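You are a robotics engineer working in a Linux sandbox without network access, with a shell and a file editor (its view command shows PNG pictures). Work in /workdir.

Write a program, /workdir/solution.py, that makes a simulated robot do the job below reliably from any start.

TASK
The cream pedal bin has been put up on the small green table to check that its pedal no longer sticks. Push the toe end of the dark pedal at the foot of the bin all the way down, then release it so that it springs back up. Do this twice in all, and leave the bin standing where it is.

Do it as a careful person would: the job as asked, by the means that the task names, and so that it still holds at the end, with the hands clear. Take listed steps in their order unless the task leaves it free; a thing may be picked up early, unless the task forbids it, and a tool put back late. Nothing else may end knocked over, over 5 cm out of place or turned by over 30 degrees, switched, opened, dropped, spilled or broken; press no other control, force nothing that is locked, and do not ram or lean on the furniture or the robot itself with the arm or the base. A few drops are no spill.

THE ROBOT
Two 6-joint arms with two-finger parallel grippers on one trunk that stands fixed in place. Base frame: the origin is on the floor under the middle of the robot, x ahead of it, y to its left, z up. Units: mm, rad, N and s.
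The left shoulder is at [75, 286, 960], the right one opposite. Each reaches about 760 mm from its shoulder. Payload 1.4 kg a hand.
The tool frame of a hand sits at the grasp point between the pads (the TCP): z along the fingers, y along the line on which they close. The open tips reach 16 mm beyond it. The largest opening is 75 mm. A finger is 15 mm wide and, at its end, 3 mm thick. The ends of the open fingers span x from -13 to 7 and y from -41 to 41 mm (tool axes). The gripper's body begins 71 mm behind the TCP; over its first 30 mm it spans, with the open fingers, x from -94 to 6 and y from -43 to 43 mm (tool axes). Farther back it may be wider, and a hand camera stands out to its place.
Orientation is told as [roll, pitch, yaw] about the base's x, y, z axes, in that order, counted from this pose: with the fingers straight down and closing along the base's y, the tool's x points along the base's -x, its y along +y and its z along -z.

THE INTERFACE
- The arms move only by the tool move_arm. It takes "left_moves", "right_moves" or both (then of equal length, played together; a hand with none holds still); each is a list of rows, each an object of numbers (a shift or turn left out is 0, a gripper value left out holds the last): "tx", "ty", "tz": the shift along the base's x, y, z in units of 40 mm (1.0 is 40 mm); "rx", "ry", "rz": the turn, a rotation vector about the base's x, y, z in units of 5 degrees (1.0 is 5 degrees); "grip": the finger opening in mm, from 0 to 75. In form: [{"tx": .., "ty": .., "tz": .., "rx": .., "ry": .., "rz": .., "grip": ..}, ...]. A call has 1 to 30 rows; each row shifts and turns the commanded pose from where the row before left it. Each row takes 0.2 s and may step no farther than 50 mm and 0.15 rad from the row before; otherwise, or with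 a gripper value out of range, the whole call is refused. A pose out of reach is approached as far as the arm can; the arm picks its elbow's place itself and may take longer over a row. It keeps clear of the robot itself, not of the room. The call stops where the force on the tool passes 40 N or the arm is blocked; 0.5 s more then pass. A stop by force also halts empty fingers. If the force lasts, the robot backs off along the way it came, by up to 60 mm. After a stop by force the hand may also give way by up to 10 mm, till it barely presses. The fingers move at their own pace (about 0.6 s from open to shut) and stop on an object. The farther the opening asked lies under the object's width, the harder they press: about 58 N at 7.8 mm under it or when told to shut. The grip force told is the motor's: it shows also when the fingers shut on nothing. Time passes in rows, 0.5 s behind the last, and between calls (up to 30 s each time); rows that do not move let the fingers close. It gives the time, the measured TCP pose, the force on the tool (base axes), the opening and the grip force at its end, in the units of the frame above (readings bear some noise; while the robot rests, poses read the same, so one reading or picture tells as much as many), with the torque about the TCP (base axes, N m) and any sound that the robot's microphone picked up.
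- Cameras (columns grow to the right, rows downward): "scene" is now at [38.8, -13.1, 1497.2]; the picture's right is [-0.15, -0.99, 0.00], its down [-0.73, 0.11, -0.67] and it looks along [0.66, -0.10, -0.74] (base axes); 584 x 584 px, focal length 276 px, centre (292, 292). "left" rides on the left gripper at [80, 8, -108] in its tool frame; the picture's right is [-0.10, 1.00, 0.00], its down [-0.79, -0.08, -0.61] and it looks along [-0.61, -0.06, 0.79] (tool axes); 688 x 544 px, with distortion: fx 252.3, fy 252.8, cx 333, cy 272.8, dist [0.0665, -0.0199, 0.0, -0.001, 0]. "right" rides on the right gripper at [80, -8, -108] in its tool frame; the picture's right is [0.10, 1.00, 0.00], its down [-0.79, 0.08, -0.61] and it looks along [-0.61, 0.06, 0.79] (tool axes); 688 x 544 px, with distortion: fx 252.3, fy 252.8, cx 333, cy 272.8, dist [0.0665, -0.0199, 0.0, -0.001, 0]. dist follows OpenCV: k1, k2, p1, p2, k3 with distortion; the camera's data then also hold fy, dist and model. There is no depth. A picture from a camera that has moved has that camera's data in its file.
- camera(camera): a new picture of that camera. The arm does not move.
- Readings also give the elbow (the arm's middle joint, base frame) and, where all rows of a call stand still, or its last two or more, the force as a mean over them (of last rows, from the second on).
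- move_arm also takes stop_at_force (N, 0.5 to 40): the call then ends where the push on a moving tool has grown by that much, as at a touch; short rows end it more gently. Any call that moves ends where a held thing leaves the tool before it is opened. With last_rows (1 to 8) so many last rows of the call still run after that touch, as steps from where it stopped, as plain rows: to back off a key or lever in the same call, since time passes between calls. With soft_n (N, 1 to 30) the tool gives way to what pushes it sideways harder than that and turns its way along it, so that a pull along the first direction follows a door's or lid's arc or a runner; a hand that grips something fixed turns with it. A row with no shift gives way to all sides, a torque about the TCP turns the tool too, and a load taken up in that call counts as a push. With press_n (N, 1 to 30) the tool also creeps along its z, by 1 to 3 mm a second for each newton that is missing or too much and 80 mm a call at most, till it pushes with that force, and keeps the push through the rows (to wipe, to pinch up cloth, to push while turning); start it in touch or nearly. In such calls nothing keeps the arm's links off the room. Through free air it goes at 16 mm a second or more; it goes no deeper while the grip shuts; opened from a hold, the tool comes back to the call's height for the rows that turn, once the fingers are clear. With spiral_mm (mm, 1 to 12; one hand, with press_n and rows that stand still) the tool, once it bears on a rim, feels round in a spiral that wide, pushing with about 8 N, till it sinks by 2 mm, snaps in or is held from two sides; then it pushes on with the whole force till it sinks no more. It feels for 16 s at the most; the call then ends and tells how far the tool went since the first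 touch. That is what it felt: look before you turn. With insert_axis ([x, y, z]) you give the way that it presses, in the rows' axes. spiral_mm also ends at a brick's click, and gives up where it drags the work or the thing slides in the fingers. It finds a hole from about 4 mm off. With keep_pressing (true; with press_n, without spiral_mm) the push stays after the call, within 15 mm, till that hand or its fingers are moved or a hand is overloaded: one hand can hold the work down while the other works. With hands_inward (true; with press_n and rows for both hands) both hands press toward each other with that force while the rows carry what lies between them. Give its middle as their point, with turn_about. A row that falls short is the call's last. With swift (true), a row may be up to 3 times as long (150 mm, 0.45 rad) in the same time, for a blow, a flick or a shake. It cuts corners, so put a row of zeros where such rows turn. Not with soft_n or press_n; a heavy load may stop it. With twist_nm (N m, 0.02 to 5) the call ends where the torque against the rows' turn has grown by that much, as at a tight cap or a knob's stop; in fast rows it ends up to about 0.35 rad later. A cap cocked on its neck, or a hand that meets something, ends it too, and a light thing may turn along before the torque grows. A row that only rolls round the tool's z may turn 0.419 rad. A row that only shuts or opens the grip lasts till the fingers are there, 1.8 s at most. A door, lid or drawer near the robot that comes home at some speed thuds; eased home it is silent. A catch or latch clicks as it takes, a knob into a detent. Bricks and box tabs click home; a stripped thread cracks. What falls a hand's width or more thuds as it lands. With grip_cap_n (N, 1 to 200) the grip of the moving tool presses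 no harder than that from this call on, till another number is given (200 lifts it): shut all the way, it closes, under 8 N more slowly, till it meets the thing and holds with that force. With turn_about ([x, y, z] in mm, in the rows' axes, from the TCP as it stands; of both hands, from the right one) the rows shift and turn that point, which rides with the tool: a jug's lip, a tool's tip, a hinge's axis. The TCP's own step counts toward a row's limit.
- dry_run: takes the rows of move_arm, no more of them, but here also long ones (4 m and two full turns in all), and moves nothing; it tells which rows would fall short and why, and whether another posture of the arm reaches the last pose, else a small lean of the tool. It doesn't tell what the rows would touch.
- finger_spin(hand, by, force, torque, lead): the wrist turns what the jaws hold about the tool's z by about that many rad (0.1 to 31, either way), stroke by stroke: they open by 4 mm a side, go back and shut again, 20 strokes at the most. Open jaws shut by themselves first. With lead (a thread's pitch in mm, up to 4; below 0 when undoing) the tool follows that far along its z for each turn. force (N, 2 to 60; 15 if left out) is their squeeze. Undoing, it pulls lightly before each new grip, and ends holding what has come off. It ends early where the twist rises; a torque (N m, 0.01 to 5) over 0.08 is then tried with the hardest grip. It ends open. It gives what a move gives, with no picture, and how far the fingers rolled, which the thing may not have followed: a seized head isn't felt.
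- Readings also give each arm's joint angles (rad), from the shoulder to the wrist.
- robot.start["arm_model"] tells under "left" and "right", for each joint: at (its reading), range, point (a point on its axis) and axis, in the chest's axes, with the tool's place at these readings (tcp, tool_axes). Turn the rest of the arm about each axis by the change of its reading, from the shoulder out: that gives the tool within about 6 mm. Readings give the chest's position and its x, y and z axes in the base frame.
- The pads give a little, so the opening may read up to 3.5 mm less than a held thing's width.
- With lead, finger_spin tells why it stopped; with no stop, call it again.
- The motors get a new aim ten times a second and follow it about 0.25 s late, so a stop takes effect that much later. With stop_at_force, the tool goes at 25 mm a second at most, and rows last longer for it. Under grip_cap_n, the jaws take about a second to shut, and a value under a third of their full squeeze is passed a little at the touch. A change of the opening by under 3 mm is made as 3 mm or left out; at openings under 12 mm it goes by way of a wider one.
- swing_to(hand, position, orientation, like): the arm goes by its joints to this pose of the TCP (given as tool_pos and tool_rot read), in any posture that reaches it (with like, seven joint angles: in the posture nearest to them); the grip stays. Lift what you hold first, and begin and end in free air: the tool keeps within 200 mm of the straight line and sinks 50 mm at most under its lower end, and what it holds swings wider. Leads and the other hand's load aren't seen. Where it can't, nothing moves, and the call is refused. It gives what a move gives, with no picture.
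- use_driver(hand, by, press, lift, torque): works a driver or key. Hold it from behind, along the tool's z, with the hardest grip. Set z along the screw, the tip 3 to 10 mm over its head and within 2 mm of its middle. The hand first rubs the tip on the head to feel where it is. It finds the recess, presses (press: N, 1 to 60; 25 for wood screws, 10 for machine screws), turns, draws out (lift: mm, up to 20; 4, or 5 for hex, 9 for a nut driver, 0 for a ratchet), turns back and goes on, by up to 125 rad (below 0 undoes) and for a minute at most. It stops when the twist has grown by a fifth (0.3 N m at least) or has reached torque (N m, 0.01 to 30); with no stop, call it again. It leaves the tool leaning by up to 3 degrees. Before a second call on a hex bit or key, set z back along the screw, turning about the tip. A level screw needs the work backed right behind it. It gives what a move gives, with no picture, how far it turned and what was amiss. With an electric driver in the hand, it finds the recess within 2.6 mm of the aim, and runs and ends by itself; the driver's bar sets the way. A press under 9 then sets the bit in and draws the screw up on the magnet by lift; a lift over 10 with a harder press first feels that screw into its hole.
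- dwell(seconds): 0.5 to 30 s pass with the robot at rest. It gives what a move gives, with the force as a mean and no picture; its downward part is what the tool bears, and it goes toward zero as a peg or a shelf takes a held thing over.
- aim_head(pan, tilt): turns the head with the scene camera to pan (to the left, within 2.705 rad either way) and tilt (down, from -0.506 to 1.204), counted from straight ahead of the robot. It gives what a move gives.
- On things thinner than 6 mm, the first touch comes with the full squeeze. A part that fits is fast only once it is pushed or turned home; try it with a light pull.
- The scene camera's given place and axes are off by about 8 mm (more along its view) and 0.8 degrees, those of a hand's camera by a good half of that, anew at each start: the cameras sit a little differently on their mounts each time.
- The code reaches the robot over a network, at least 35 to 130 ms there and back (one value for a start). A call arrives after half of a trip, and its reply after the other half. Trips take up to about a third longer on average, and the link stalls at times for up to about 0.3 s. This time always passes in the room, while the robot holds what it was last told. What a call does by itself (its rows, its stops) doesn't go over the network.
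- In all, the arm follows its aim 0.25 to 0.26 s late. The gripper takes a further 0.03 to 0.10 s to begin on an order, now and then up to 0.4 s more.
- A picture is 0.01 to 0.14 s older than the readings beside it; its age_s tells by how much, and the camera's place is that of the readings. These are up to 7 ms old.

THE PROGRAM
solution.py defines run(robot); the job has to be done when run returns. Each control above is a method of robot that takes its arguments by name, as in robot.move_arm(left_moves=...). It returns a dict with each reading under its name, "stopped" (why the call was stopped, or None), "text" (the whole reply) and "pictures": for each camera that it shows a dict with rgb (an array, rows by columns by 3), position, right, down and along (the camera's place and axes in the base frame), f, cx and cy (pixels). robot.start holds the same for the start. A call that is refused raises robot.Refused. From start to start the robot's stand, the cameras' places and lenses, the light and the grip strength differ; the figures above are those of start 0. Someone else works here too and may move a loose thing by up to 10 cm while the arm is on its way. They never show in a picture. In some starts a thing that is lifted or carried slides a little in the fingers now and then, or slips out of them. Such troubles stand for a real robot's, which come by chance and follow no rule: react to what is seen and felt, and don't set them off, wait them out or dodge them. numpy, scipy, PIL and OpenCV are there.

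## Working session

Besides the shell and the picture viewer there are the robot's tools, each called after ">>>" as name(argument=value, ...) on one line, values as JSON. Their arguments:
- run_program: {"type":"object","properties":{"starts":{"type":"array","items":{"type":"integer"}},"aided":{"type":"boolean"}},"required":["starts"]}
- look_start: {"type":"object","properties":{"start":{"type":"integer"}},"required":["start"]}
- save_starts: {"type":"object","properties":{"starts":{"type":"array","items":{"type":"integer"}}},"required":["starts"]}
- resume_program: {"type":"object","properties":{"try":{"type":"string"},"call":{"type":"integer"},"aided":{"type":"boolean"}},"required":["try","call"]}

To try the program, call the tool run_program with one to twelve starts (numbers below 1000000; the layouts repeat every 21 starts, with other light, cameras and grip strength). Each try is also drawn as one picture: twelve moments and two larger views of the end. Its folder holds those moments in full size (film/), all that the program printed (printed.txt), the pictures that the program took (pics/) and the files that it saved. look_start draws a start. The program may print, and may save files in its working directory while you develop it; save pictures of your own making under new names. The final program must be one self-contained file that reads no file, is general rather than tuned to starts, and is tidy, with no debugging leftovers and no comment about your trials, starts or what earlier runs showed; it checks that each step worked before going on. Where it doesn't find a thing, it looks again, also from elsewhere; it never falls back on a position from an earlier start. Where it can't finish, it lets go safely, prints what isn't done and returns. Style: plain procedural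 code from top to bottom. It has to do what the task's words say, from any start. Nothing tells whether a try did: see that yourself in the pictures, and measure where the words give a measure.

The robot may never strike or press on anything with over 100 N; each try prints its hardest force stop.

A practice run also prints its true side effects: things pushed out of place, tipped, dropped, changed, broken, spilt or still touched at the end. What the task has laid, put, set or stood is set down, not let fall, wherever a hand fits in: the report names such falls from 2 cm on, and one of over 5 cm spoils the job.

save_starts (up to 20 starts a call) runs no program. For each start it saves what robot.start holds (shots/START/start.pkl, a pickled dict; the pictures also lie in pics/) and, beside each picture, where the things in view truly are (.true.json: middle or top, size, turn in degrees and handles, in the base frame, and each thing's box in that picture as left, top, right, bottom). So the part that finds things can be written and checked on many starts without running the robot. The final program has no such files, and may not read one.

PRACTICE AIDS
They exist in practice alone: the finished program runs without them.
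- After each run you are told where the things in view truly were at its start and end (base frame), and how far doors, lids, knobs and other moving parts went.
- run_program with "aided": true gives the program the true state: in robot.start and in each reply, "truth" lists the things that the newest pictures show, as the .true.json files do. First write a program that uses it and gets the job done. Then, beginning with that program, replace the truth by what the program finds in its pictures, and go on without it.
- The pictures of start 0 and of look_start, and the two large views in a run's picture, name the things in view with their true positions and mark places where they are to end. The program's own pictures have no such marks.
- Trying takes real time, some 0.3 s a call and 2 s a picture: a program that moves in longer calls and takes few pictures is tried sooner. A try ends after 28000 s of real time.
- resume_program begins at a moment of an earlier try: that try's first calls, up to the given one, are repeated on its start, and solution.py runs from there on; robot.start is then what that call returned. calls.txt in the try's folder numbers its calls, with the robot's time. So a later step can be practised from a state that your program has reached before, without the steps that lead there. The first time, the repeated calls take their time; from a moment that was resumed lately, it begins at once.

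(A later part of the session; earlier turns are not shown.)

View /workdir/z.png

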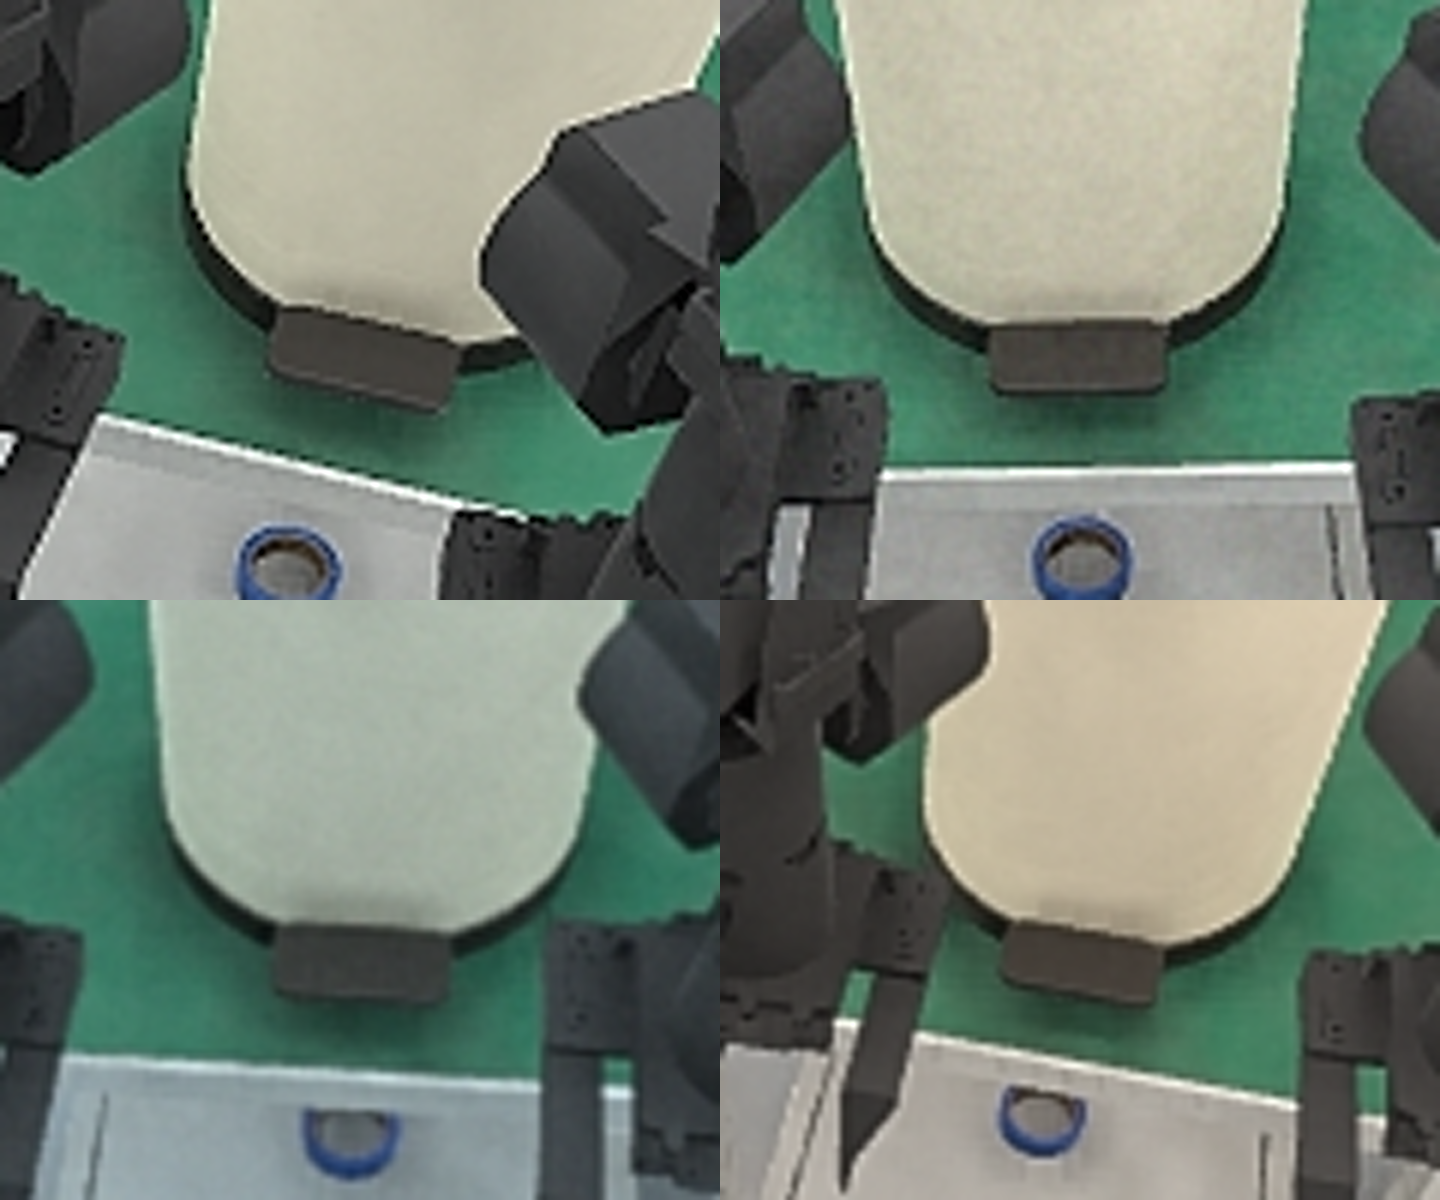

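```bash
cd /workdir; cat > kin.py <<'E'
import pickle,numpy as np
from scipy.spatial.transform import Rotation as Ro
from scipy.optimize import least_squares
d=pickle.load(open('shots/0/start.pkl','rb'))
def fk(m,q):
    R=np.eye(3);t=np.zeros(3);pts=[]
    for a,p,ax,qq in zip(m['at'],m['point'],m['axis'],q):
        p=np.array(p);pts.append(R@p+t+[0,0,960])
        r=Ro.from_rotvec(np.array(ax)*(qq-a)).as_matrix()
        t=R@(p-r@p)+t;R=R@r
    return R@np.array(m['tcp'])+t+[0,0,960],R@np.array(m['tool_axes']).T,pts
R0=np.diag([-1.,1,-1])
def ori(tilt,az,roll):
    return Ro.from_euler('ZYZ',[az,-tilt,roll],degrees=True).as_matrix()@R0
def ik(m,p,R):
    idx=[0,1,3,4,5,6];rg=np.array(m['range'])[idx]
    def f(x):
        q=np.zeros(7);q[idx]=x
        P,Q,_=fk(m,q)
        return np.r_[P-p,300*Ro.from_matrix(Q@R.T).as_rotvec()]
    s=least_squares(f,np.array(m['at'])[idx],bounds=(rg[:,0],rg[:,1]))
    q=np.zeros(7);q[idx]=s.x
    return q,np.linalg.norm(s.fun)
if __name__=='__main__':
    np.set_printoptions(precision=2,suppress=True,linewidth=200)
    m=d['arm_model']['right']
    for P in ([560,0,850],[610,0,850],[610,0,920],[690,0,850]):
      for tilt in (35,45,55,65):
        for az in (25,):
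          for roll in (0,-45,-90,45,90):
            R=ori(tilt,az,roll);q,e=ik(m,np.array(P),R)
            _,_,pts=fk(m,q)
            print(P,tilt,az,roll,round(e,1),q,'cam',(R@[80,-8,-108]).round(),'j5',pts[4].round(),'j6',pts[5].round())
E
python kin.py
```

```text
[560, 0, 850] 35 25 0 0.0 [0.55 0.94 0.   1.04 0.55 1.64 0.09] cam [-112.  -61.   43.] j5 [ 470.  -47. 1072.] j6 [ 534.   -8. 1034.]
[560, 0, 850] 35 25 -45 0.0 [0.49 0.88 0.   1.18 0.47 1.6  0.83] cam [-124.   -2.   53.] j5 [ 472.  -78. 1065.] j6 [ 538.  -42. 1027.]
[560, 0, 850] 35 25 -90 0.0 [0.47 0.8  0.   1.4  0.33 1.59 1.6 ] cam [-96.  44.  84.] j5 [ 454.  -99. 1047.] j6 [ 521.  -65. 1009.]
[560, 0, 850] 35 25 45 0.0 [ 0.61  0.92  0.    1.11  0.51  1.67 -0.64] cam [ -68. -100.   59.] j5 [ 449.  -25. 1065.] j6 [ 510.   17. 1026.]
[560, 0, 850] 35 25 90 0.0 [ 0.65  0.85  0.    1.32  0.37  1.69 -1.4 ] cam [-16. -96.  93.] j5 [ 422.  -26. 1047.] j6 [ 481.   19. 1009.]
[560, 0, 850] 45 25 0 0.0 [0.56 0.8  0.   1.38 0.18 1.66 0.09] cam [-117.  -63.   20.] j5 [ 437.  -64. 1051.] j6 [ 505.  -22. 1027.]
[560, 0, 850] 45 25 -45 0.0 [0.5  0.77 0.   1.47 0.11 1.61 0.83] cam [-131.   -5.   32.] j5 [ 441.  -93. 1042.] j6 [ 511.  -55. 1017.]
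[560, 0, 850] 45 25 -90 0.0 [ 0.47  0.74  0.    1.64 -0.02  1.6   1.6 ] cam [-108.   38.   71.] j5 [ 425. -113. 1020.] j6 [497. -77. 995.]
[560, 0, 850] 45 25 45 0.0 [ 0.62  0.8   0.    1.42  0.14  1.7  -0.65] cam [ -76. -104.   40.] j5 [ 418.  -42. 1042.] j6 [ 483.    4. 1017.]
[560, 0, 850] 45 25 90 0.0 [ 0.66  0.78  0.    1.57  0.03  1.73 -1.41] cam [ -30. -102.   82.] j5 [ 394.  -41. 1021.] j6 [457.   8. 995.]
[560, 0, 850] 55 25 0 0.0 [ 0.56  0.74  0.    1.62 -0.17  1.68  0.07] cam [-118.  -64.   -4.] j5 [ 408.  -79. 1024.] j6 [ 479.  -35. 1014.]
[560, 0, 850] 55 25 -45 0.0 [ 0.5   0.72  0.    1.69 -0.24  1.62  0.82] cam [-134.   -6.   11.] j5 [ 413. -107. 1013.] j6 [ 486.  -67. 1003.]
[560, 0, 850] 55 25 -90 0.0 [ 0.47  0.73  0.    1.81 -0.36  1.6   1.59] cam [-118.   33.   55.] j5 [ 401. -125.  988.] j6 [475. -87. 978.]
[560, 0, 850] 55 25 45 0.0 [ 0.63  0.75  0.    1.64 -0.2   1.73 -0.67] cam [ -80. -106.   20.] j5 [ 391.  -57. 1014.] j6 [ 458.   -8. 1003.]
[560, 0, 850] 55 25 90 0.0 [ 0.67  0.76  0.    1.74 -0.31  1.76 -1.44] cam [ -42. -108.   68.] j5 [371. -55. 989.] j6 [436.  -3. 977.]
[560, 0, 850] 65 25 0 0.0 [ 0.57  0.72  0.    1.8  -0.52  1.69  0.06] cam [-116.  -63.  -27.] j5 [384. -92. 992.] j6 [454. -47. 996.]
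[560, 0, 850] 65 25 -45 0.0 [ 0.5   0.73  0.    1.86 -0.58  1.63  0.81] cam [-134.   -6.  -11.] j5 [ 390. -119.  980.] j6 [463. -78. 984.]
[560, 0, 850] 65 25 -90 0.0 [ 0.47  0.78  0.    1.93 -0.7   1.61  1.59] cam [-126.   30.   38.] j5 [ 382. -134.  952.] j6 [457. -96. 956.]
[560, 0, 850] 65 25 45 0.0 [ 0.64  0.75  0.    1.81 -0.55  1.76 -0.7 ] cam [ -82. -107.   -0.] j5 [369. -70. 980.] j6 [436. -20. 984.]
[560, 0, 850] 65 25 90 0.0 [ 0.68  0.8   0.    1.86 -0.65  1.79 -1.47] cam [ -52. -112.   53.] j5 [353. -65. 952.] j6 [418. -13. 956.]
[610, 0, 850] 35 25 0 0.8 [0.51 1.35 0.   0.24 0.94 1.61 0.06] cam [-112.  -61.   43.] j5 [ 518.  -46. 1072.] j6 [ 584.  -10. 1034.]
[610, 0, 850] 35 25 -45 0.0 [0.45 1.15 0.   0.68 0.71 1.58 0.8 ] cam [-124.   -2.   53.] j5 [ 522.  -76. 1065.] j6 [ 589.  -44. 1027.]
[610, 0, 850] 35 25 -90 0.0 [0.43 1.   0.   1.04 0.49 1.57 1.56] cam [-96.  44.  84.] j5 [ 504.  -98. 1047.] j6 [ 572.  -67. 1009.]
[610, 0, 850] 35 25 45 0.0 [ 0.56  1.19  0.    0.58  0.75  1.64 -0.68] cam [ -68. -100.   59.] j5 [ 498.  -24. 1065.] j6 [ 561.   16. 1027.]
[610, 0, 850] 35 25 90 0.0 [ 0.59  1.03  0.    0.97  0.53  1.66 -1.44] cam [-16. -96.  93.] j5 [ 470.  -24. 1047.] j6 [ 532.   18. 1009.]
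[610, 0, 850] 45 25 0 0.0 [0.51 0.99 0.   1.03 0.34 1.62 0.05] cam [-117.  -63.   20.] j5 [ 486.  -62. 1051.] j6 [ 556.  -23. 1027.]
[610, 0, 850] 45 25 -45 0.0 [0.45 0.95 0.   1.14 0.26 1.58 0.8 ] cam [-131.   -5.   32.] j5 [ 489.  -91. 1042.] j6 [ 562.  -56. 1018.]
[610, 0, 850] 45 25 -90 0.0 [0.43 0.9  0.   1.35 0.12 1.56 1.56] cam [-108.   38.   71.] j5 [ 474. -111. 1020.] j6 [547. -78. 995.]
[610, 0, 850] 45 25 45 0.0 [ 0.57  0.98  0.    1.1   0.29  1.66 -0.69] cam [ -76. -104.   40.] j5 [ 466.  -40. 1042.] j6 [ 534.    3. 1017.]
[610, 0, 850] 45 25 90 0.0 [ 0.6   0.92  0.    1.29  0.15  1.69 -1.46] cam [ -30. -102.   82.] j5 [ 442.  -39. 1020.] j6 [508.   6. 995.]
[610, 0, 850] 55 25 0 0.0 [ 0.51  0.89  0.    1.34 -0.05  1.63  0.04] cam [-118.  -64.   -4.] j5 [ 457.  -77. 1024.] j6 [ 529.  -36. 1014.]
[610, 0, 850] 55 25 -45 0.0 [ 0.45  0.87  0.    1.42 -0.11  1.58  0.79] cam [-134.   -6.   11.] j5 [ 461. -105. 1013.] j6 [ 536.  -68. 1003.]
[610, 0, 850] 55 25 -90 0.0 [ 0.43  0.86  0.    1.55 -0.23  1.56  1.57] cam [-118.   33.   55.] j5 [ 450. -122.  988.] j6 [526. -88. 978.]
[610, 0, 850] 55 25 45 0.0 [ 0.57  0.89  0.    1.38 -0.09  1.68 -0.71] cam [ -80. -106.   20.] j5 [ 439.  -55. 1014.] j6 [ 509.   -9. 1003.]
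[610, 0, 850] 55 25 90 0.0 [ 0.61  0.89  0.    1.5  -0.2   1.71 -1.47] cam [ -42. -108.   68.] j5 [418. -52. 988.] j6 [487.  -5. 978.]
[610, 0, 850] 65 25 0 0.0 [ 0.52  0.85  0.    1.55 -0.4   1.64  0.03] cam [-116.  -63.  -27.] j5 [432. -89. 992.] j6 [505. -48. 996.]
[610, 0, 850] 65 25 -45 0.0 [ 0.45  0.86  0.    1.6  -0.45  1.59  0.79] cam [-134.   -6.  -11.] j5 [ 438. -116.  980.] j6 [513. -79. 984.]
[610, 0, 850] 65 25 -90 0.0 [ 0.43  0.89  0.    1.68 -0.57  1.56  1.57] cam [-126.   30.   38.] j5 [ 431. -131.  952.] j6 [507. -97. 956.]
[610, 0, 850] 65 25 45 0.0 [ 0.58  0.87  0.    1.57 -0.43  1.7  -0.72] cam [ -82. -107.   -0.] j5 [416. -67. 980.] j6 [486. -21. 984.]
[610, 0, 850] 65 25 90 0.0 [ 0.61  0.91  0.    1.64 -0.54  1.73 -1.5 ] cam [ -52. -112.   53.] j5 [400. -62. 952.] j6 [469. -14. 956.]
[610, 0, 920] 35 25 0 16.0 [0.51 1.23 0.   0.24 1.03 1.61 0.06] cam [-112.  -61.   43.] j5 [ 503.  -55. 1134.] j6 [ 569.  -18. 1099.]
[610, 0, 920] 35 25 -45 5.3 [0.45 1.23 0.   0.24 1.05 1.58 0.8 ] cam [-124.   -2.   53.] j5 [ 516.  -79. 1132.] j6 [ 584.  -46. 1095.]
[610, 0, 920] 35 25 -90 0.0 [0.43 0.95 0.   0.84 0.74 1.57 1.56] cam [-96.  44.  84.] j5 [ 504.  -98. 1117.] j6 [ 572.  -67. 1079.]
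[610, 0, 920] 35 25 45 8.8 [ 0.56  1.23  0.    0.24  1.04  1.64 -0.69] cam [ -68. -100.   59.] j5 [ 489.  -29. 1131.] j6 [ 553.   11. 1094.]
[610, 0, 920] 35 25 90 0.0 [ 0.59  1.    0.    0.75  0.79  1.66 -1.44] cam [-16. -96.  93.] j5 [ 470.  -24. 1117.] j6 [ 532.   18. 1079.]
[610, 0, 920] 45 25 0 0.0 [0.51 0.96 0.   0.82 0.58 1.62 0.05] cam [-117.  -63.   20.] j5 [ 486.  -62. 1121.] j6 [ 556.  -23. 1097.]
[610, 0, 920] 45 25 -45 0.0 [0.45 0.89 0.   0.97 0.49 1.58 0.8 ] cam [-131.   -5.   32.] j5 [ 489.  -91. 1112.] j6 [ 562.  -56. 1088.]
[610, 0, 920] 45 25 -90 0.0 [0.43 0.8  0.   1.23 0.33 1.56 1.56] cam [-108.   38.   71.] j5 [ 474. -111. 1090.] j6 [ 547.  -78. 1065.]
[610, 0, 920] 45 25 45 0.0 [ 0.57  0.92  0.    0.92  0.52  1.66 -0.69] cam [ -76. -104.   40.] j5 [ 466.  -40. 1112.] j6 [ 534.    3. 1087.]
[610, 0, 920] 45 25 90 0.0 [ 0.6   0.83  0.    1.17  0.36  1.69 -1.46] cam [ -30. -102.   82.] j5 [ 442.  -39. 1090.] j6 [ 508.    6. 1065.]
[610, 0, 920] 55 25 0 0.0 [0.51 0.79 0.   1.22 0.17 1.63 0.04] cam [-118.  -64.   -4.] j5 [ 457.  -77. 1094.] j6 [ 529.  -36. 1084.]
[610, 0, 920] 55 25 -45 0.0 [0.45 0.77 0.   1.31 0.1  1.58 0.79] cam [-134.   -6.   11.] j5 [ 461. -105. 1083.] j6 [ 536.  -68. 1073.]
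[610, 0, 920] 55 25 -90 0.0 [ 0.43  0.73  0.    1.48 -0.03  1.56  1.57] cam [-118.   33.   55.] j5 [ 450. -122. 1058.] j6 [ 526.  -88. 1048.]
[610, 0, 920] 55 25 45 0.0 [ 0.57  0.79  0.    1.27  0.12  1.68 -0.71] cam [ -80. -106.   20.] j5 [ 439.  -55. 1084.] j6 [ 509.   -9. 1073.]
[610, 0, 920] 55 25 90 0.0 [ 0.61  0.76  0.    1.43 -0.    1.71 -1.47] cam [ -42. -108.   68.] j5 [ 418.  -52. 1058.] j6 [ 487.   -5. 1048.]
[610, 0, 920] 65 25 0 0.0 [ 0.52  0.72  0.    1.48 -0.19  1.64  0.03] cam [-116.  -63.  -27.] j5 [ 432.  -89. 1062.] j6 [ 505.  -48. 1066.]
[610, 0, 920] 65 25 -45 0.0 [ 0.45  0.72  0.    1.54 -0.25  1.59  0.79] cam [-134.   -6.  -11.] j5 [ 438. -116. 1050.] j6 [ 513.  -79. 1054.]
[610, 0, 920] 65 25 -90 0.0 [ 0.43  0.72  0.    1.66 -0.37  1.56  1.57] cam [-126.   30.   38.] j5 [ 431. -131. 1022.] j6 [ 507.  -97. 1026.]
[610, 0, 920] 65 25 45 0.0 [ 0.58  0.73  0.    1.51 -0.23  1.7  -0.72] cam [ -82. -107.   -0.] j5 [ 416.  -67. 1050.] j6 [ 486.  -21. 1054.]
[610, 0, 920] 65 25 90 0.0 [ 0.61  0.75  0.    1.61 -0.35  1.73 -1.5 ] cam [ -52. -112.   53.] j5 [ 400.  -62. 1022.] j6 [ 469.  -14. 1026.]
[690, 0, 850] 35 25 0 55.7 [0.45 1.39 0.   0.24 0.79 1.58 0.01] cam [-112.  -61.   43.] j5 [ 537.  -73. 1051.] j6 [ 608.  -39. 1022.]
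[690, 0, 850] 35 25 -45 47.1 [0.4  1.4  0.   0.24 0.8  1.55 0.77] cam [-124.   -2.   53.] j5 [ 548.  -95. 1047.] j6 [ 620.  -65. 1016.]
[690, 0, 850] 35 25 -90 25.8 [0.37 1.42 0.   0.24 0.82 1.54 1.53] cam [-96.  44.  84.] j5 [ 554. -106. 1037.] j6 [ 625.  -78. 1002.]
[690, 0, 850] 35 25 45 47.6 [ 0.49  1.4   0.    0.24  0.8   1.6  -0.75] cam [ -68. -100.   59.] j5 [ 526.  -49. 1047.] j6 [ 594.  -12. 1016.]
[690, 0, 850] 35 25 90 26.5 [ 0.52  1.42  0.    0.24  0.82  1.61 -1.52] cam [-16. -96.  93.] j5 [ 521.  -38. 1037.] j6 [ 588.    0. 1002.]
[690, 0, 850] 45 25 0 24.6 [0.45 1.41 0.   0.24 0.66 1.58 0.01] cam [-117.  -63.   20.] j5 [ 538.  -72. 1041.] j6 [ 612.  -37. 1021.]
[690, 0, 850] 45 25 -45 16.7 [0.39 1.42 0.   0.24 0.66 1.54 0.76] cam [-131.   -5.   32.] j5 [ 550.  -96. 1035.] j6 [ 625.  -65. 1013.]
[690, 0, 850] 45 25 -90 0.0 [0.37 1.34 0.   0.48 0.54 1.52 1.52] cam [-108.   38.   71.] j5 [ 553. -108. 1020.] j6 [628. -79. 995.]
[690, 0, 850] 45 25 45 17.2 [ 0.5   1.42  0.    0.24  0.66  1.61 -0.75] cam [ -76. -104.   40.] j5 [ 527.  -47. 1035.] j6 [ 598.   -9. 1013.]
[690, 0, 850] 45 25 90 0.0 [ 0.52  1.36  0.    0.44  0.56  1.63 -1.51] cam [ -30. -102.   82.] j5 [ 520.  -36. 1020.] j6 [589.   4. 996.]
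[690, 0, 850] 55 25 0 0.0 [0.45 1.3  0.   0.55 0.34 1.58 0.01] cam [-118.  -64.   -4.] j5 [ 535.  -73. 1024.] j6 [ 610.  -37. 1014.]
[690, 0, 850] 55 25 -45 0.0 [0.39 1.24 0.   0.71 0.24 1.53 0.76] cam [-134.   -6.   11.] j5 [ 540. -101. 1013.] j6 [ 617.  -69. 1003.]
[690, 0, 850] 55 25 -90 0.0 [0.37 1.16 0.   0.96 0.06 1.51 1.53] cam [-118.   33.   55.] j5 [ 529. -119.  988.] j6 [606. -89. 978.]
[690, 0, 850] 55 25 45 0.0 [ 0.5   1.24  0.    0.7   0.24  1.62 -0.75] cam [ -80. -106.   20.] j5 [ 516.  -51. 1013.] j6 [ 590.  -11. 1003.]
[690, 0, 850] 55 25 90 0.0 [ 0.52  1.17  0.    0.95  0.07  1.64 -1.52] cam [ -42. -108.   68.] j5 [496. -48. 988.] j6 [568.  -6. 978.]
[690, 0, 850] 65 25 0 0.0 [ 0.45  1.14  0.    1.   -0.13  1.58  0.  ] cam [-116.  -63.  -27.] j5 [510. -85. 991.] j6 [585. -49. 996.]
[690, 0, 850] 65 25 -45 0.0 [ 0.39  1.13  0.    1.05 -0.18  1.53  0.77] cam [-134.   -6.  -11.] j5 [ 516. -112.  980.] j6 [594. -80. 984.]
[690, 0, 850] 65 25 -90 0.0 [ 0.37  1.14  0.    1.17 -0.3   1.51  1.54] cam [-126.   30.   38.] j5 [ 509. -128.  952.] j6 [588. -97. 956.]
[690, 0, 850] 65 25 45 0.0 [ 0.5   1.14  0.    1.05 -0.17  1.63 -0.76] cam [ -82. -107.   -0.] j5 [493. -62. 980.] j6 [567. -22. 984.]
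[690, 0, 850] 65 25 90 0.0 [ 0.53  1.14  0.    1.16 -0.29  1.65 -1.53] cam [ -52. -112.   53.] j5 [477. -57. 952.] j6 [549. -15. 956.]
```

```bash
cd /workdir; cat > lib0.py <<'E'
import numpy as np, pickle
from scipy.spatial.transform import Rotation as Ro
R0=np.diag([-1.,1,-1])
def ori(tilt,az,roll):
    return Ro.from_euler('ZYZ',[az,-tilt,roll],degrees=True).as_matrix()@R0
def pose(r,h):
    return np.array(r[h+'_tool_pos']),Ro.from_euler('xyz',r[h+'_tool_rot']).as_matrix()@R0
def rows(p0,Q0,p1,Q1,step=35,ang=0.12,n=None,grip=None):
    d=np.array(p1)-p0;w=Ro.from_matrix(Q1@Q0.T).as_rotvec()
    n=n or max(1,int(np.ceil(max(np.linalg.norm(d)/step,np.linalg.norm(w)/ang))))
    a=d/n/40;b=np.degrees(w)/n/5
    r=dict(tx=a[0],ty=a[1],tz=a[2],rx=b[0],ry=b[1],rz=b[2])
    r={k:float(v) for k,v in r.items()}
    if grip is not None:r['grip']=grip
    return [dict(r) for _ in range(n)]
def show(tag,r,h='right'):
    t=[(q['name'],q.get('now'),q['centre']) for q in r.get('truth',[])]
    print(tag,r['time'],r[h+'_tool_pos'],r[h+'_tool_rot'],'F',r[h+'_contact_force'],'T',r[h+'_wrist_torque'],r['stopped'],t,list(r.get('pictures',{})))
E
cat lib0.py - > solution.py <<'E'
def run(robot):
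    r=robot.start
    ped=np.array([q for q in r['truth'] if q['name']=='pedal'][0]['handles'][0])
    pl,Ql=pose(r,'left');pr,Qr=pose(r,'right')
    r=robot.move_arm(left_moves=rows(pl,Ql,[280,300,1000],Ql,n=8),right_moves=rows(pr,Qr,[280,-300,1000],Qr,n=8))
    print(r['text'])
    show('apart',r);show('apart',r,'left')
    r=robot.aim_head(pan=0.0,tilt=0.75);show('head',r)
    r=robot.camera(camera='scene');show('cam',r);print(r['text'])
    Q=ori(50,20,90)
    p,Q0=pose(r,'right')
    goal=ped+[-110,-40,90]
    r=robot.move_arm(right_moves=rows(p,Q0,goal,Q,grip=0));show('far',r);print(goal,Ro.from_matrix(Q@R0).as_euler('xyz'))
    r=robot.move_arm(right_moves=[{}]*3);show('still',r)
    r=robot.move_arm(right_moves=[{}]*3);show('still',r)
    r=robot.camera(camera='right');r=robot.camera(camera='scene')
    p,Q0=pose(r,'right')
    goal=ped+[-25,-5,60]
    r=robot.move_arm(right_moves=rows(p,Q0,goal,Q,step=20));show('near',r);print(goal)
    r=robot.camera(camera='right');r=robot.camera(camera='scene');show('cam',r)
    p,Q0=pose(r,'left')
    r=robot.move_arm(left_moves=rows(p,Q0,ped+[-50,160,10],ori(50,-50,0)));show('obs',r,'left')
    r=robot.camera(camera='left');show('cam',r)
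    for i in range(12):
        r=robot.move_arm(right_moves=[dict(tz=-0.1)]*2+[{}]*2);show('down',r)
        r=robot.camera(camera='left');show('cam',r)
        if i%3==2:
            robot.camera(camera='right');robot.camera(camera='scene')
    r=robot.move_arm(right_moves=[dict(tz=0.25)]*10);show('up',r)
    r=robot.camera(camera='scene');show('cam',r)
E
```

```text
(no output)
```

>>> run_program(starts=[0], aided=true)

```text
start 0: the program crashed; ended at 3 s after 3 calls; force stops 0; side effects: none; picture: runs/003_start0/film.png
truly, at the start (base frame, mm): pedal middle [620.0, -50.0, 839.0], turned to -0.0 degrees (shut 0.0, open 6.0)
truly, at the end (base frame, mm): pedal middle [620.0, -50.0, 839.0], turned to -0.0 degrees (shut 0.0, open 6.0)
truly, parts that move: pedal turns from 0 (shut) to 6 (open) degrees: -0 at the start, -0 to -0 on the way, -0 at the end
time: 2.2
left_tool_pos: [280.5, 300.5, 999.5]
left_tool_rot: [-0.002, 0.007, 0.0]
left_contact_force: [-0.2, 0.0, -0.5]
left_wrist_torque: [0.04, -0.03, 0.06]
left_grip_width: 75.0
left_grasp_force: 0.1
left_joint angles: [-0.002, -0.023, 0.0, 1.772, 1.398, 1.569, -0.002]
left_elbow: [73.9, 300.1, 1224.1]
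right_tool_pos: [281.2, -298.9, 1000.0]
right_tool_rot: [-0.003, 0.009, 0.002]
right_contact_force: [5.5, 2.2, 1.9]
right_wrist_torque: [-0.03, -0.01, -0.07]
right_grip_width: 75.0
right_grasp_force: 0.1
right_joint angles: [0.007, -0.017, 0.0, 1.765, 1.401, 1.574, 0.005]
right_elbow: [75.1, -300.0, 1224.0]
left joints allow a turn about the tool's z of: [2.094, -2.094]
right joints allow a turn about the tool's z of: [2.094, -2.094]
chest position: [-0.1, -0.0, 960.1]
chest axes: [[1.0, 0.0, 0.0], [0.0, 1.0, 0.0], [0.0, 0.0, 1.0]]
head pan, tilt: [-0.154, 0.836]
apart 2.2 [281.2, -298.9, 1000.0] [-0.003, 0.009, 0.002] F [5.5, 2.2, 1.9] T [-0.03, -0.01, -0.07] None [('pedal', -0.0, [620.0, -50.0, 839.0])] []
apart 2.2 [280.5, 300.5, 999.5] [-0.002, 0.007, 0.0] F [-0.2, 0.0, -0.5] T [0.04, -0.03, 0.06] None [('pedal', -0.0, [620.0, -50.0, 839.0])] []
head 3.4 [281.2, -298.9, 1000.0] [-0.003, 0.009, 0.002] F [2.9, 0.8, 1.5] T [-0.05, 0.02, -0.06] None [('pedal', -0.0, [620.0, -50.0, 839.0])] []
Traceback (most recent call last):
  File "solution.py", line 27, in run
    r=robot.camera(camera='scene');show('cam',r);print(r['text'])
                                   ~~~~^^^^^^^^^
  File "solution.py", line 18, in show
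    print(tag,r['time'],r[h+'_tool_pos'],r[h+'_tool_rot'],'F',r[h+'_contact_force'],'T',r[h+'_wrist_torque'],r['stopped'],t,list(r.get('pictures',{})))
              ~^^^^^^^^
KeyError: 'time'
```

```bash
cd /workdir; python - <<'E'
for f in ('lib0.py','solution.py'):
    s=open(f).read()
    s=s.replace("    print(tag,r['time']","    if 'time' not in r:\n        print(tag,t);return\n    print(tag,r['time']")
    open(f,'w').write(s)
E
```

```text
(no output)
```

>>> run_program(starts=[0], aided=true)

```text
start 0: the program crashed; ended at 3 s after 3 calls; force stops 0; side effects: none; picture: runs/004_start0/film.png
truly, at the start (base frame, mm): pedal middle [620.0, -50.0, 839.0], turned to -0.0 degrees (shut 0.0, open 6.0)
truly, at the end (base frame, mm): pedal middle [620.0, -50.0, 839.0], turned to -0.0 degrees (shut 0.0, open 6.0)
truly, parts that move: pedal turns from 0 (shut) to 6 (open) degrees: -0 at the start, -0 to -0 on the way, -0 at the end
time: 2.2
left_tool_pos: [280.5, 300.5, 999.5]
left_tool_rot: [-0.002, 0.007, 0.0]
left_contact_force: [-0.2, 0.0, -0.5]
left_wrist_torque: [0.04, -0.03, 0.06]
left_grip_width: 75.0
left_grasp_force: 0.1
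left_joint angles: [-0.002, -0.023, 0.0, 1.772, 1.398, 1.569, -0.002]
left_elbow: [73.9, 300.1, 1224.1]
right_tool_pos: [281.2, -298.9, 1000.0]
right_tool_rot: [-0.003, 0.009, 0.002]
right_contact_force: [5.5, 2.2, 1.9]
right_wrist_torque: [-0.03, -0.01, -0.07]
right_grip_width: 75.0
right_grasp_force: 0.1
right_joint angles: [0.007, -0.017, 0.0, 1.765, 1.401, 1.574, 0.005]
right_elbow: [75.1, -300.0, 1224.0]
left joints allow a turn about the tool's z of: [2.094, -2.094]
right joints allow a turn about the tool's z of: [2.094, -2.094]
chest position: [-0.1, -0.0, 960.1]
chest axes: [[1.0, 0.0, 0.0], [0.0, 1.0, 0.0], [0.0, 0.0, 1.0]]
head pan, tilt: [-0.154, 0.836]
apart 2.2 [281.2, -298.9, 1000.0] [-0.003, 0.009, 0.002] F [5.5, 2.2, 1.9] T [-0.03, -0.01, -0.07] None [('pedal', -0.0, [620.0, -50.0, 839.0])] []
apart 2.2 [280.5, 300.5, 999.5] [-0.002, 0.007, 0.0] F [-0.2, 0.0, -0.5] T [0.04, -0.03, 0.06] None [('pedal', -0.0, [620.0, -50.0, 839.0])] []
head 3.4 [281.2, -298.9, 1000.0] [-0.003, 0.009, 0.002] F [2.9, 0.8, 1.5] T [-0.05, 0.02, -0.06] None [('pedal', -0.0, [620.0, -50.0, 839.0])] []
cam [('pedal', -0.0, [620.0, -50.0, 839.0])]
taken
Traceback (most recent call last):
  File "solution.py", line 31, in run
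    p,Q0=pose(r,'right')
         ~~~~^^^^^^^^^^^
  File "solution.py", line 7, in pose
    return np.array(r[h+'_tool_pos']),Ro.from_euler('xyz',r[h+'_tool_rot']).as_matrix()@R0
                    ~^^^^^^^^^^^^^^^
KeyError: 'right_tool_pos'
```

```bash
cd /workdir; sed -i "s/r=robot.camera(/c=robot.camera(/g; s/show('cam',r)/show('cam',c)/g; s/;print(r\['text'\])//" solution.py; tail -28 solution.py
```

```text
    ped=np.array([q for q in r['truth'] if q['name']=='pedal'][0]['handles'][0])
    pl,Ql=pose(r,'left');pr,Qr=pose(r,'right')
    r=robot.move_arm(left_moves=rows(pl,Ql,[280,300,1000],Ql,n=8),right_moves=rows(pr,Qr,[280,-300,1000],Qr,n=8))
    print(r['text'])
    show('apart',r);show('apart',r,'left')
    r=robot.aim_head(pan=0.0,tilt=0.75);show('head',r)
    c=robot.camera(camera='scene');show('cam',c)
    Q=ori(50,20,90)
    p,Q0=pose(r,'right')
    goal=ped+[-110,-40,90]
    r=robot.move_arm(right_moves=rows(p,Q0,goal,Q,grip=0));show('far',r);print(goal,Ro.from_matrix(Q@R0).as_euler('xyz'))
    r=robot.move_arm(right_moves=[{}]*3);show('still',r)
    r=robot.move_arm(right_moves=[{}]*3);show('still',r)
    c=robot.camera(camera='right');c=robot.camera(camera='scene')
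    p,Q0=pose(r,'right')
    goal=ped+[-25,-5,60]
    r=robot.move_arm(right_moves=rows(p,Q0,goal,Q,step=20));show('near',r);print(goal)
    c=robot.camera(camera='right');c=robot.camera(camera='scene');show('cam',c)
    p,Q0=pose(r,'left')
    r=robot.move_arm(left_moves=rows(p,Q0,ped+[-50,160,10],ori(50,-50,0)));show('obs',r,'left')
    c=robot.camera(camera='left');show('cam',c)
    for i in range(12):
        r=robot.move_arm(right_moves=[dict(tz=-0.1)]*2+[{}]*2);show('down',r)
        c=robot.camera(camera='left');show('cam',c)
        if i%3==2:
            robot.camera(camera='right');robot.camera(camera='scene')
    r=robot.move_arm(right_moves=[dict(tz=0.25)]*10);show('up',r)
    c=robot.camera(camera='scene');show('cam',c)
```

>>> run_program(starts=[0], aided=true)

```text
start 0: the program ran to its end; ended at 36 s after 47 calls; force stops 0; side effects: none; picture: runs/005_start0/film.png
truly, at the start (base frame, mm): pedal middle [620.0, -50.0, 839.0], turned to -0.0 degrees (shut 0.0, open 6.0)
truly, at the end (base frame, mm): pedal middle [620.0, -50.0, 839.0], turned to -0.0 degrees (shut 0.0, open 6.0); pedal bin middle [770.0, -50.0, 972.0], turned -90.0 degrees; pedal bin lid middle [769.0, -50.0, 1163.0], turned to -0.0 degrees (shut 0.0, open 94.0)
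truly, parts that move: pedal turns from 0 (shut) to 6 (open) degrees: -0 at the start, -0 to -0 on the way, -0 at the end; pedal bin lid turns from 0 (shut) to 94 (open) degrees: -0 at the start, -0 to -0 on the way, -0 at the end
 -50.0, 839.0]), ('pedal bin', None, [770.0, -50.0, 972.0]), ('pedal bin lid', -0.0, [769.0, -50.0, 1163.0])] []
cam [('pedal', -0.0, [620.0, -50.0, 839.0]), ('pedal bin', None, [770.0, -50.0, 972.0]), ('pedal bin lid', -0.0, [769.0, -50.0, 1163.0])]
down 26.6 [594.4, -52.4, 847.8] [-0.893, -0.005, 1.925] F [0.0, 0.7, 3.2] T [-0.02, 0.09, -0.03] None [('pedal', 0.0, [620.0, -50.0, 839.0]), ('pedal bin', None, [770.0, -50.0, 972.0]), ('pedal bin lid', -0.0, [769.0, -50.0, 1163.0])] []
cam [('pedal', 0.0, [620.0, -50.0, 839.0]), ('pedal bin', None, [770.0, -50.0, 972.0]), ('pedal bin lid', -0.0, [769.0, -50.0, 1163.0])]
down 28.1 [597.1, -50.6, 847.4] [-0.913, -0.009, 1.925] F [-2.0, -0.1, 3.3] T [-0.01, 0.06, -0.07] None [('pedal', 0.0, [620.0, -50.0, 839.0]), ('pedal bin', None, [770.0, -50.0, 972.0]), ('pedal bin lid', -0.0, [769.0, -50.0, 1163.0])] []
cam [('pedal', 0.0, [620.0, -50.0, 839.0]), ('pedal bin', None, [770.0, -50.0, 972.0]), ('pedal bin lid', -0.0, [769.0, -50.0, 1163.0])]
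down 29.8 [600.2, -49.2, 846.7] [-0.934, -0.008, 1.925] F [-2.1, -0.3, 5.0] T [0.0, 0.08, -0.08] None [('pedal', 0.0, [620.0, -50.0, 839.0]), ('pedal bin', None, [770.0, -50.0, 972.0]), ('pedal bin lid', -0.0, [769.0, -50.0, 1163.0])] []
cam [('pedal', 0.0, [620.0, -50.0, 839.0]), ('pedal bin', None, [770.0, -50.0, 972.0]), ('pedal bin lid', -0.0, [769.0, -50.0, 1163.0])]
down 31.2 [603.8, -47.3, 845.7] [-0.96, -0.011, 1.923] F [-3.8, -1.7, 4.6] T [0.03, 0.09, -0.07] None [('pedal', 0.0, [620.0, -50.0, 839.0]), ('pedal bin', None, [770.0, -50.0, 972.0]), ('pedal bin lid', -0.0, [769.0, -50.0, 1163.0])] []
cam [('pedal', 0.0, [620.0, -50.0, 839.0]), ('pedal bin', None, [770.0, -50.0, 972.0]), ('pedal bin lid', -0.0, [769.0, -50.0, 1163.0])]
down 32.7 [607.5, -45.8, 845.0] [-0.988, -0.01, 1.924] F [-4.6, -1.3, 6.6] T [0.02, 0.01, -0.1] None [('pedal', 0.0, [620.0, -50.0, 839.0]), ('pedal bin', None, [770.0, -50.0, 972.0]), ('pedal bin lid', -0.0, [769.0, -50.0, 1163.0])] []
cam [('pedal', 0.0, [620.0, -50.0, 839.0]), ('pedal bin', None, [770.0, -50.0, 972.0]), ('pedal bin lid', -0.0, [769.0, -50.0, 1163.0])]
up 35.5 [588.8, -56.8, 891.2] [-0.85, 0.012, 1.93] F [-0.7, -0.2, -2.8] T [0.01, -0.1, 0.01] None [('pedal', -0.0, [620.0, -50.0, 839.0]), ('pedal bin', None, [770.0, -50.0, 972.0]), ('pedal bin lid', -0.0, [769.0, -50.0, 1163.0])] []
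cam [('pedal', -0.0, [620.0, -50.0, 839.0]), ('pedal bin', None, [770.0, -50.0, 972.0]), ('pedal bin lid', -0.0, [769.0, -50.0, 1163.0])]
```

```bash
cd /workdir; sed -e "s/, ('pedal bin', None, [^)]*)//" runs/005_start0/printed.txt | cut -c1-230 | tail -n +22; ls runs/005_start0 runs/005_start0/*/; cat runs/005_start0/calls.txt | cut -c1-150 | head -20
```

```text
head pan, tilt: [-0.154, 0.836]
apart 2.2 [281.2, -298.9, 1000.0] [-0.003, 0.009, 0.002] F [5.5, 2.2, 1.9] T [-0.03, -0.01, -0.07] None [('pedal', -0.0, [620.0, -50.0, 839.0])] []
apart 2.2 [280.5, 300.5, 999.5] [-0.002, 0.007, 0.0] F [-0.2, 0.0, -0.5] T [0.04, -0.03, 0.06] None [('pedal', -0.0, [620.0, -50.0, 839.0])] []
head 3.4 [281.2, -298.9, 1000.0] [-0.003, 0.009, 0.002] F [2.9, 0.8, 1.5] T [-0.05, 0.02, -0.06] None [('pedal', -0.0, [620.0, -50.0, 839.0])] []
cam [('pedal', -0.0, [620.0, -50.0, 839.0])]
far 7.6 [505.5, -90.5, 939.3] [-0.875, -0.002, 1.918] F [-0.7, -0.5, 3.1] T [-0.03, 0.09, -0.09] None [('pedal', -0.0, [620.0, -50.0, 839.0]), ('pedal bin lid', -0.0, [769.0, -50.0, 1163.0])] []
[507. -90. 934.] [-0.87266463  0.          1.91986218]
still 8.8 [505.5, -90.7, 939.3] [-0.874, -0.002, 1.916] F [-1.0, 1.1, 1.5] T [0.01, 0.07, -0.02] None [('pedal', -0.0, [620.0, -50.0, 839.0]), ('pedal bin lid', -0.0, [769.0, -50.0, 1163.0])] []
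still 9.9 [505.5, -90.7, 939.2] [-0.874, -0.002, 1.916] F [0.3, 0.0, 2.2] T [0.0, 0.05, -0.01] None [('pedal', -0.0, [620.0, -50.0, 839.0]), ('pedal bin lid', -0.0, [769.0, -50.0, 1163.0])] []
near 11.7 [589.3, -54.6, 901.8] [-0.878, -0.004, 1.925] F [-7.3, -3.0, 1.0] T [0.03, -0.04, -0.08] None [('pedal', -0.0, [620.0, -50.0, 839.0]), ('pedal bin lid', -0.0, [769.0, -50.0, 1163.0])] []
[592. -55. 904.]
cam [('pedal', -0.0, [620.0, -50.0, 839.0]), ('pedal bin lid', -0.0, [769.0, -50.0, 1163.0])]
obs 14.6 [563.7, 114.0, 856.8] [-0.011, -0.875, -0.862] F [-8.0, 2.0, 0.2] T [0.03, 0.11, 0.06] None [('pedal', -0.0, [620.0, -50.0, 839.0]), ('pedal bin lid', -0.0, [769.0, -50.0, 1163.0])] []
cam [('pedal', -0.0, [620.0, -50.0, 839.0]), ('pedal bin lid', -0.0, [769.0, -50.0, 1163.0])]
down 16.1 [589.9, -54.5, 896.1] [-0.873, -0.002, 1.925] F [-2.3, -1.1, 1.0] T [0.01, 0.05, -0.05] None [('pedal', -0.0, [620.0, -50.0, 839.0]), ('pedal bin lid', -0.0, [769.0, -50.0, 1163.0])] []
cam [('pedal', -0.0, [620.0, -50.0, 839.0]), ('pedal bin lid', -0.0, [769.0, -50.0, 1163.0])]
down 17.6 [591.7, -53.3, 891.0] [-0.878, -0.004, 1.924] F [-0.5, 1.2, 1.2] T [0.01, 0.08, -0.06] None [('pedal', -0.0, [620.0, -50.0, 839.0]), ('pedal bin lid', -0.0, [769.0, -50.0, 1163.0])] []
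cam [('pedal', -0.0, [620.0, -50.0, 839.0]), ('pedal bin lid', -0.0, [769.0, -50.0, 1163.0])]
down 19.0 [592.0, -53.0, 883.4] [-0.88, -0.003, 1.923] F [-0.6, 1.3, 1.4] T [-0.03, 0.09, -0.05] None [('pedal', -0.0, [620.0, -50.0, 839.0]), ('pedal bin lid', -0.0, [769.0, -50.0, 1163.0])] []
cam [('pedal', -0.0, [620.0, -50.0, 839.0]), ('pedal bin lid', -0.0, [769.0, -50.0, 1163.0])]
down 20.6 [591.7, -53.5, 873.7] [-0.876, -0.003, 1.925] F [-0.6, -0.5, 2.2] T [-0.01, 0.05, -0.02] None [('pedal', -0.0, [620.0, -50.0, 839.0]), ('pedal bin lid', -0.0, [769.0, -50.0, 1163.0])] []
cam [('pedal', -0.0, [620.0, -50.0, 839.0]), ('pedal bin lid', -0.0, [769.0, -50.0, 1163.0])]
down 22.1 [592.0, -53.4, 866.2] [-0.878, -0.003, 1.924] F [-0.6, 0.5, 2.8] T [0.01, 0.02, -0.05] None [('pedal', -0.0, [620.0, -50.0, 839.0]), ('pedal bin lid', -0.0, [769.0, -50.0, 1163.0])] []
cam [('pedal', -0.0, [620.0, -50.0, 839.0]), ('pedal bin lid', -0.0, [769.0, -50.0, 1163.0])]
down 23.6 [592.0, -53.8, 857.6] [-0.876, -0.003, 1.925] F [-0.2, 1.1, 0.8] T [-0.02, 0.06, -0.02] None [('pedal', -0.0, [620.0, -50.0, 839.0]), ('pedal bin lid', -0.0, [769.0, -50.0, 1163.0])] []
cam [('pedal', -0.0, [620.0, -50.0, 839.0]), ('pedal bin lid', -0.0, [769.0, -50.0, 1163.0])]
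down 25.2 [592.7, -53.4, 851.2] [-0.88, -0.003, 1.925] F [-0.1, 1.0, 1.9] T [-0.01, 0.03, -0.04] None [('pedal', -0.0, [620.0, -50.0, 839.0]), ('pedal bin lid', -0.0, [769.0, -50.0, 1163.0])] []
cam [('pedal', -0.0, [620.0, -50.0, 839.0]), ('pedal bin lid', -0.0, [769.0, -50.0, 1163.0])]
down 26.6 [594.4, -52.4, 847.8] [-0.893, -0.005, 1.925] F [0.0, 0.7, 3.2] T [-0.02, 0.09, -0.03] None [('pedal', 0.0, [620.0, -50.0, 839.0]), ('pedal bin lid', -0.0, [769.0, -50.0, 1163.0])] []
cam [('pedal', 0.0, [620.0, -50.0, 839.0]), ('pedal bin lid', -0.0, [769.0, -50.0, 1163.0])]
down 28.1 [597.1, -50.6, 847.4] [-0.913, -0.009, 1.925] F [-2.0, -0.1, 3.3] T [-0.01, 0.06, -0.07] None [('pedal', 0.0, [620.0, -50.0, 839.0]), ('pedal bin lid', -0.0, [769.0, -50.0, 1163.0])] []
cam [('pedal', 0.0, [620.0, -50.0, 839.0]), ('pedal bin lid', -0.0, [769.0, -50.0, 1163.0])]
down 29.8 [600.2, -49.2, 846.7] [-0.934, -0.008, 1.925] F [-2.1, -0.3, 5.0] T [0.0, 0.08, -0.08] None [('pedal', 0.0, [620.0, -50.0, 839.0]), ('pedal bin lid', -0.0, [769.0, -50.0, 1163.0])] []
cam [('pedal', 0.0, [620.0, -50.0, 839.0]), ('pedal bin lid', -0.0, [769.0, -50.0, 1163.0])]
down 31.2 [603.8, -47.3, 845.7] [-0.96, -0.011, 1.923] F [-3.8, -1.7, 4.6] T [0.03, 0.09, -0.07] None [('pedal', 0.0, [620.0, -50.0, 839.0]), ('pedal bin lid', -0.0, [769.0, -50.0, 1163.0])] []
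cam [('pedal', 0.0, [620.0, -50.0, 839.0]), ('pedal bin lid', -0.0, [769.0, -50.0, 1163.0])]
down 32.7 [607.5, -45.8, 845.0] [-0.988, -0.01, 1.924] F [-4.6, -1.3, 6.6] T [0.02, 0.01, -0.1] None [('pedal', 0.0, [620.0, -50.0, 839.0]), ('pedal bin lid', -0.0, [769.0, -50.0, 1163.0])] []
cam [('pedal', 0.0, [620.0, -50.0, 839.0]), ('pedal bin lid', -0.0, [769.0, -50.0, 1163.0])]
up 35.5 [588.8, -56.8, 891.2] [-0.85, 0.012, 1.93] F [-0.7, -0.2, -2.8] T [0.01, -0.1, 0.01] None [('pedal', -0.0, [620.0, -50.0, 839.0]), ('pedal bin lid', -0.0, [769.0, -50.0, 1163.0])] []
cam [('pedal', -0.0, [620.0, -50.0, 839.0]), ('pedal bin lid', -0.0, [769.0, -50.0, 1163.0])]
runs/005_start0:
calls.txt
film
film.png
pics
printed.txt
solution.py

runs/005_start0/film/:
00_0s.png
01_3s.png
02_9s.png
03_10s.png
04_12s.png
05_18s.png
06_19s.png
07_24s.png
08_28s.png
09_33s.png
10_36s.png
11_36s.png

runs/005_start0/pics/:
000_left.json
000_left.png
000_right.json
000_right.png
000_scene.json
000_scene.png
003_scene.json
003_scene.png
008_right.json
008_right.png
009_scene.json
009_scene.png
011_right.json
011_right.png
012_scene.json
012_scene.png
014_left.json
014_left.png
016_left.json
016_left.png
019_left.json
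019_left.png
021_left.json
021_left.png
022_right.json
022_right.png
023_scene.json
023_scene.png
025_left.json
025_left.png
027_left.json
027_left.png
029_left.json
029_left.png
030_right.json
030_right.png
031_scene.json
031_scene.png
033_left.json
033_left.png
035_left.json
035_left.png
037_left.json
037_left.png
038_right.json
038_right.png
039_scene.json
039_scene.png
041_left.json
041_left.png
043_left.json
043_left.png
045_left.json
045_left.png
046_right.json
046_right.png
047_scene.json
047_scene.png
049_scene.json
049_scene.png
1 2.2 s move_arm
2 3.4 s aim_head
3 3.4 s camera
4 7.6 s move_arm
5 8.8 s move_arm
6 9.9 s move_arm
7 10.0 s camera
8 10.1 s camera
9 11.7 s move_arm
10 11.8 s camera
11 11.8 s camera
12 14.6 s move_arm
13 14.7 s camera
14 16.1 s move_arm
15 16.2 s camera
16 17.6 s move_arm
17 17.6 s camera
18 19.0 s move_arm
19 19.1 s camera
20 19.2 s camera
```

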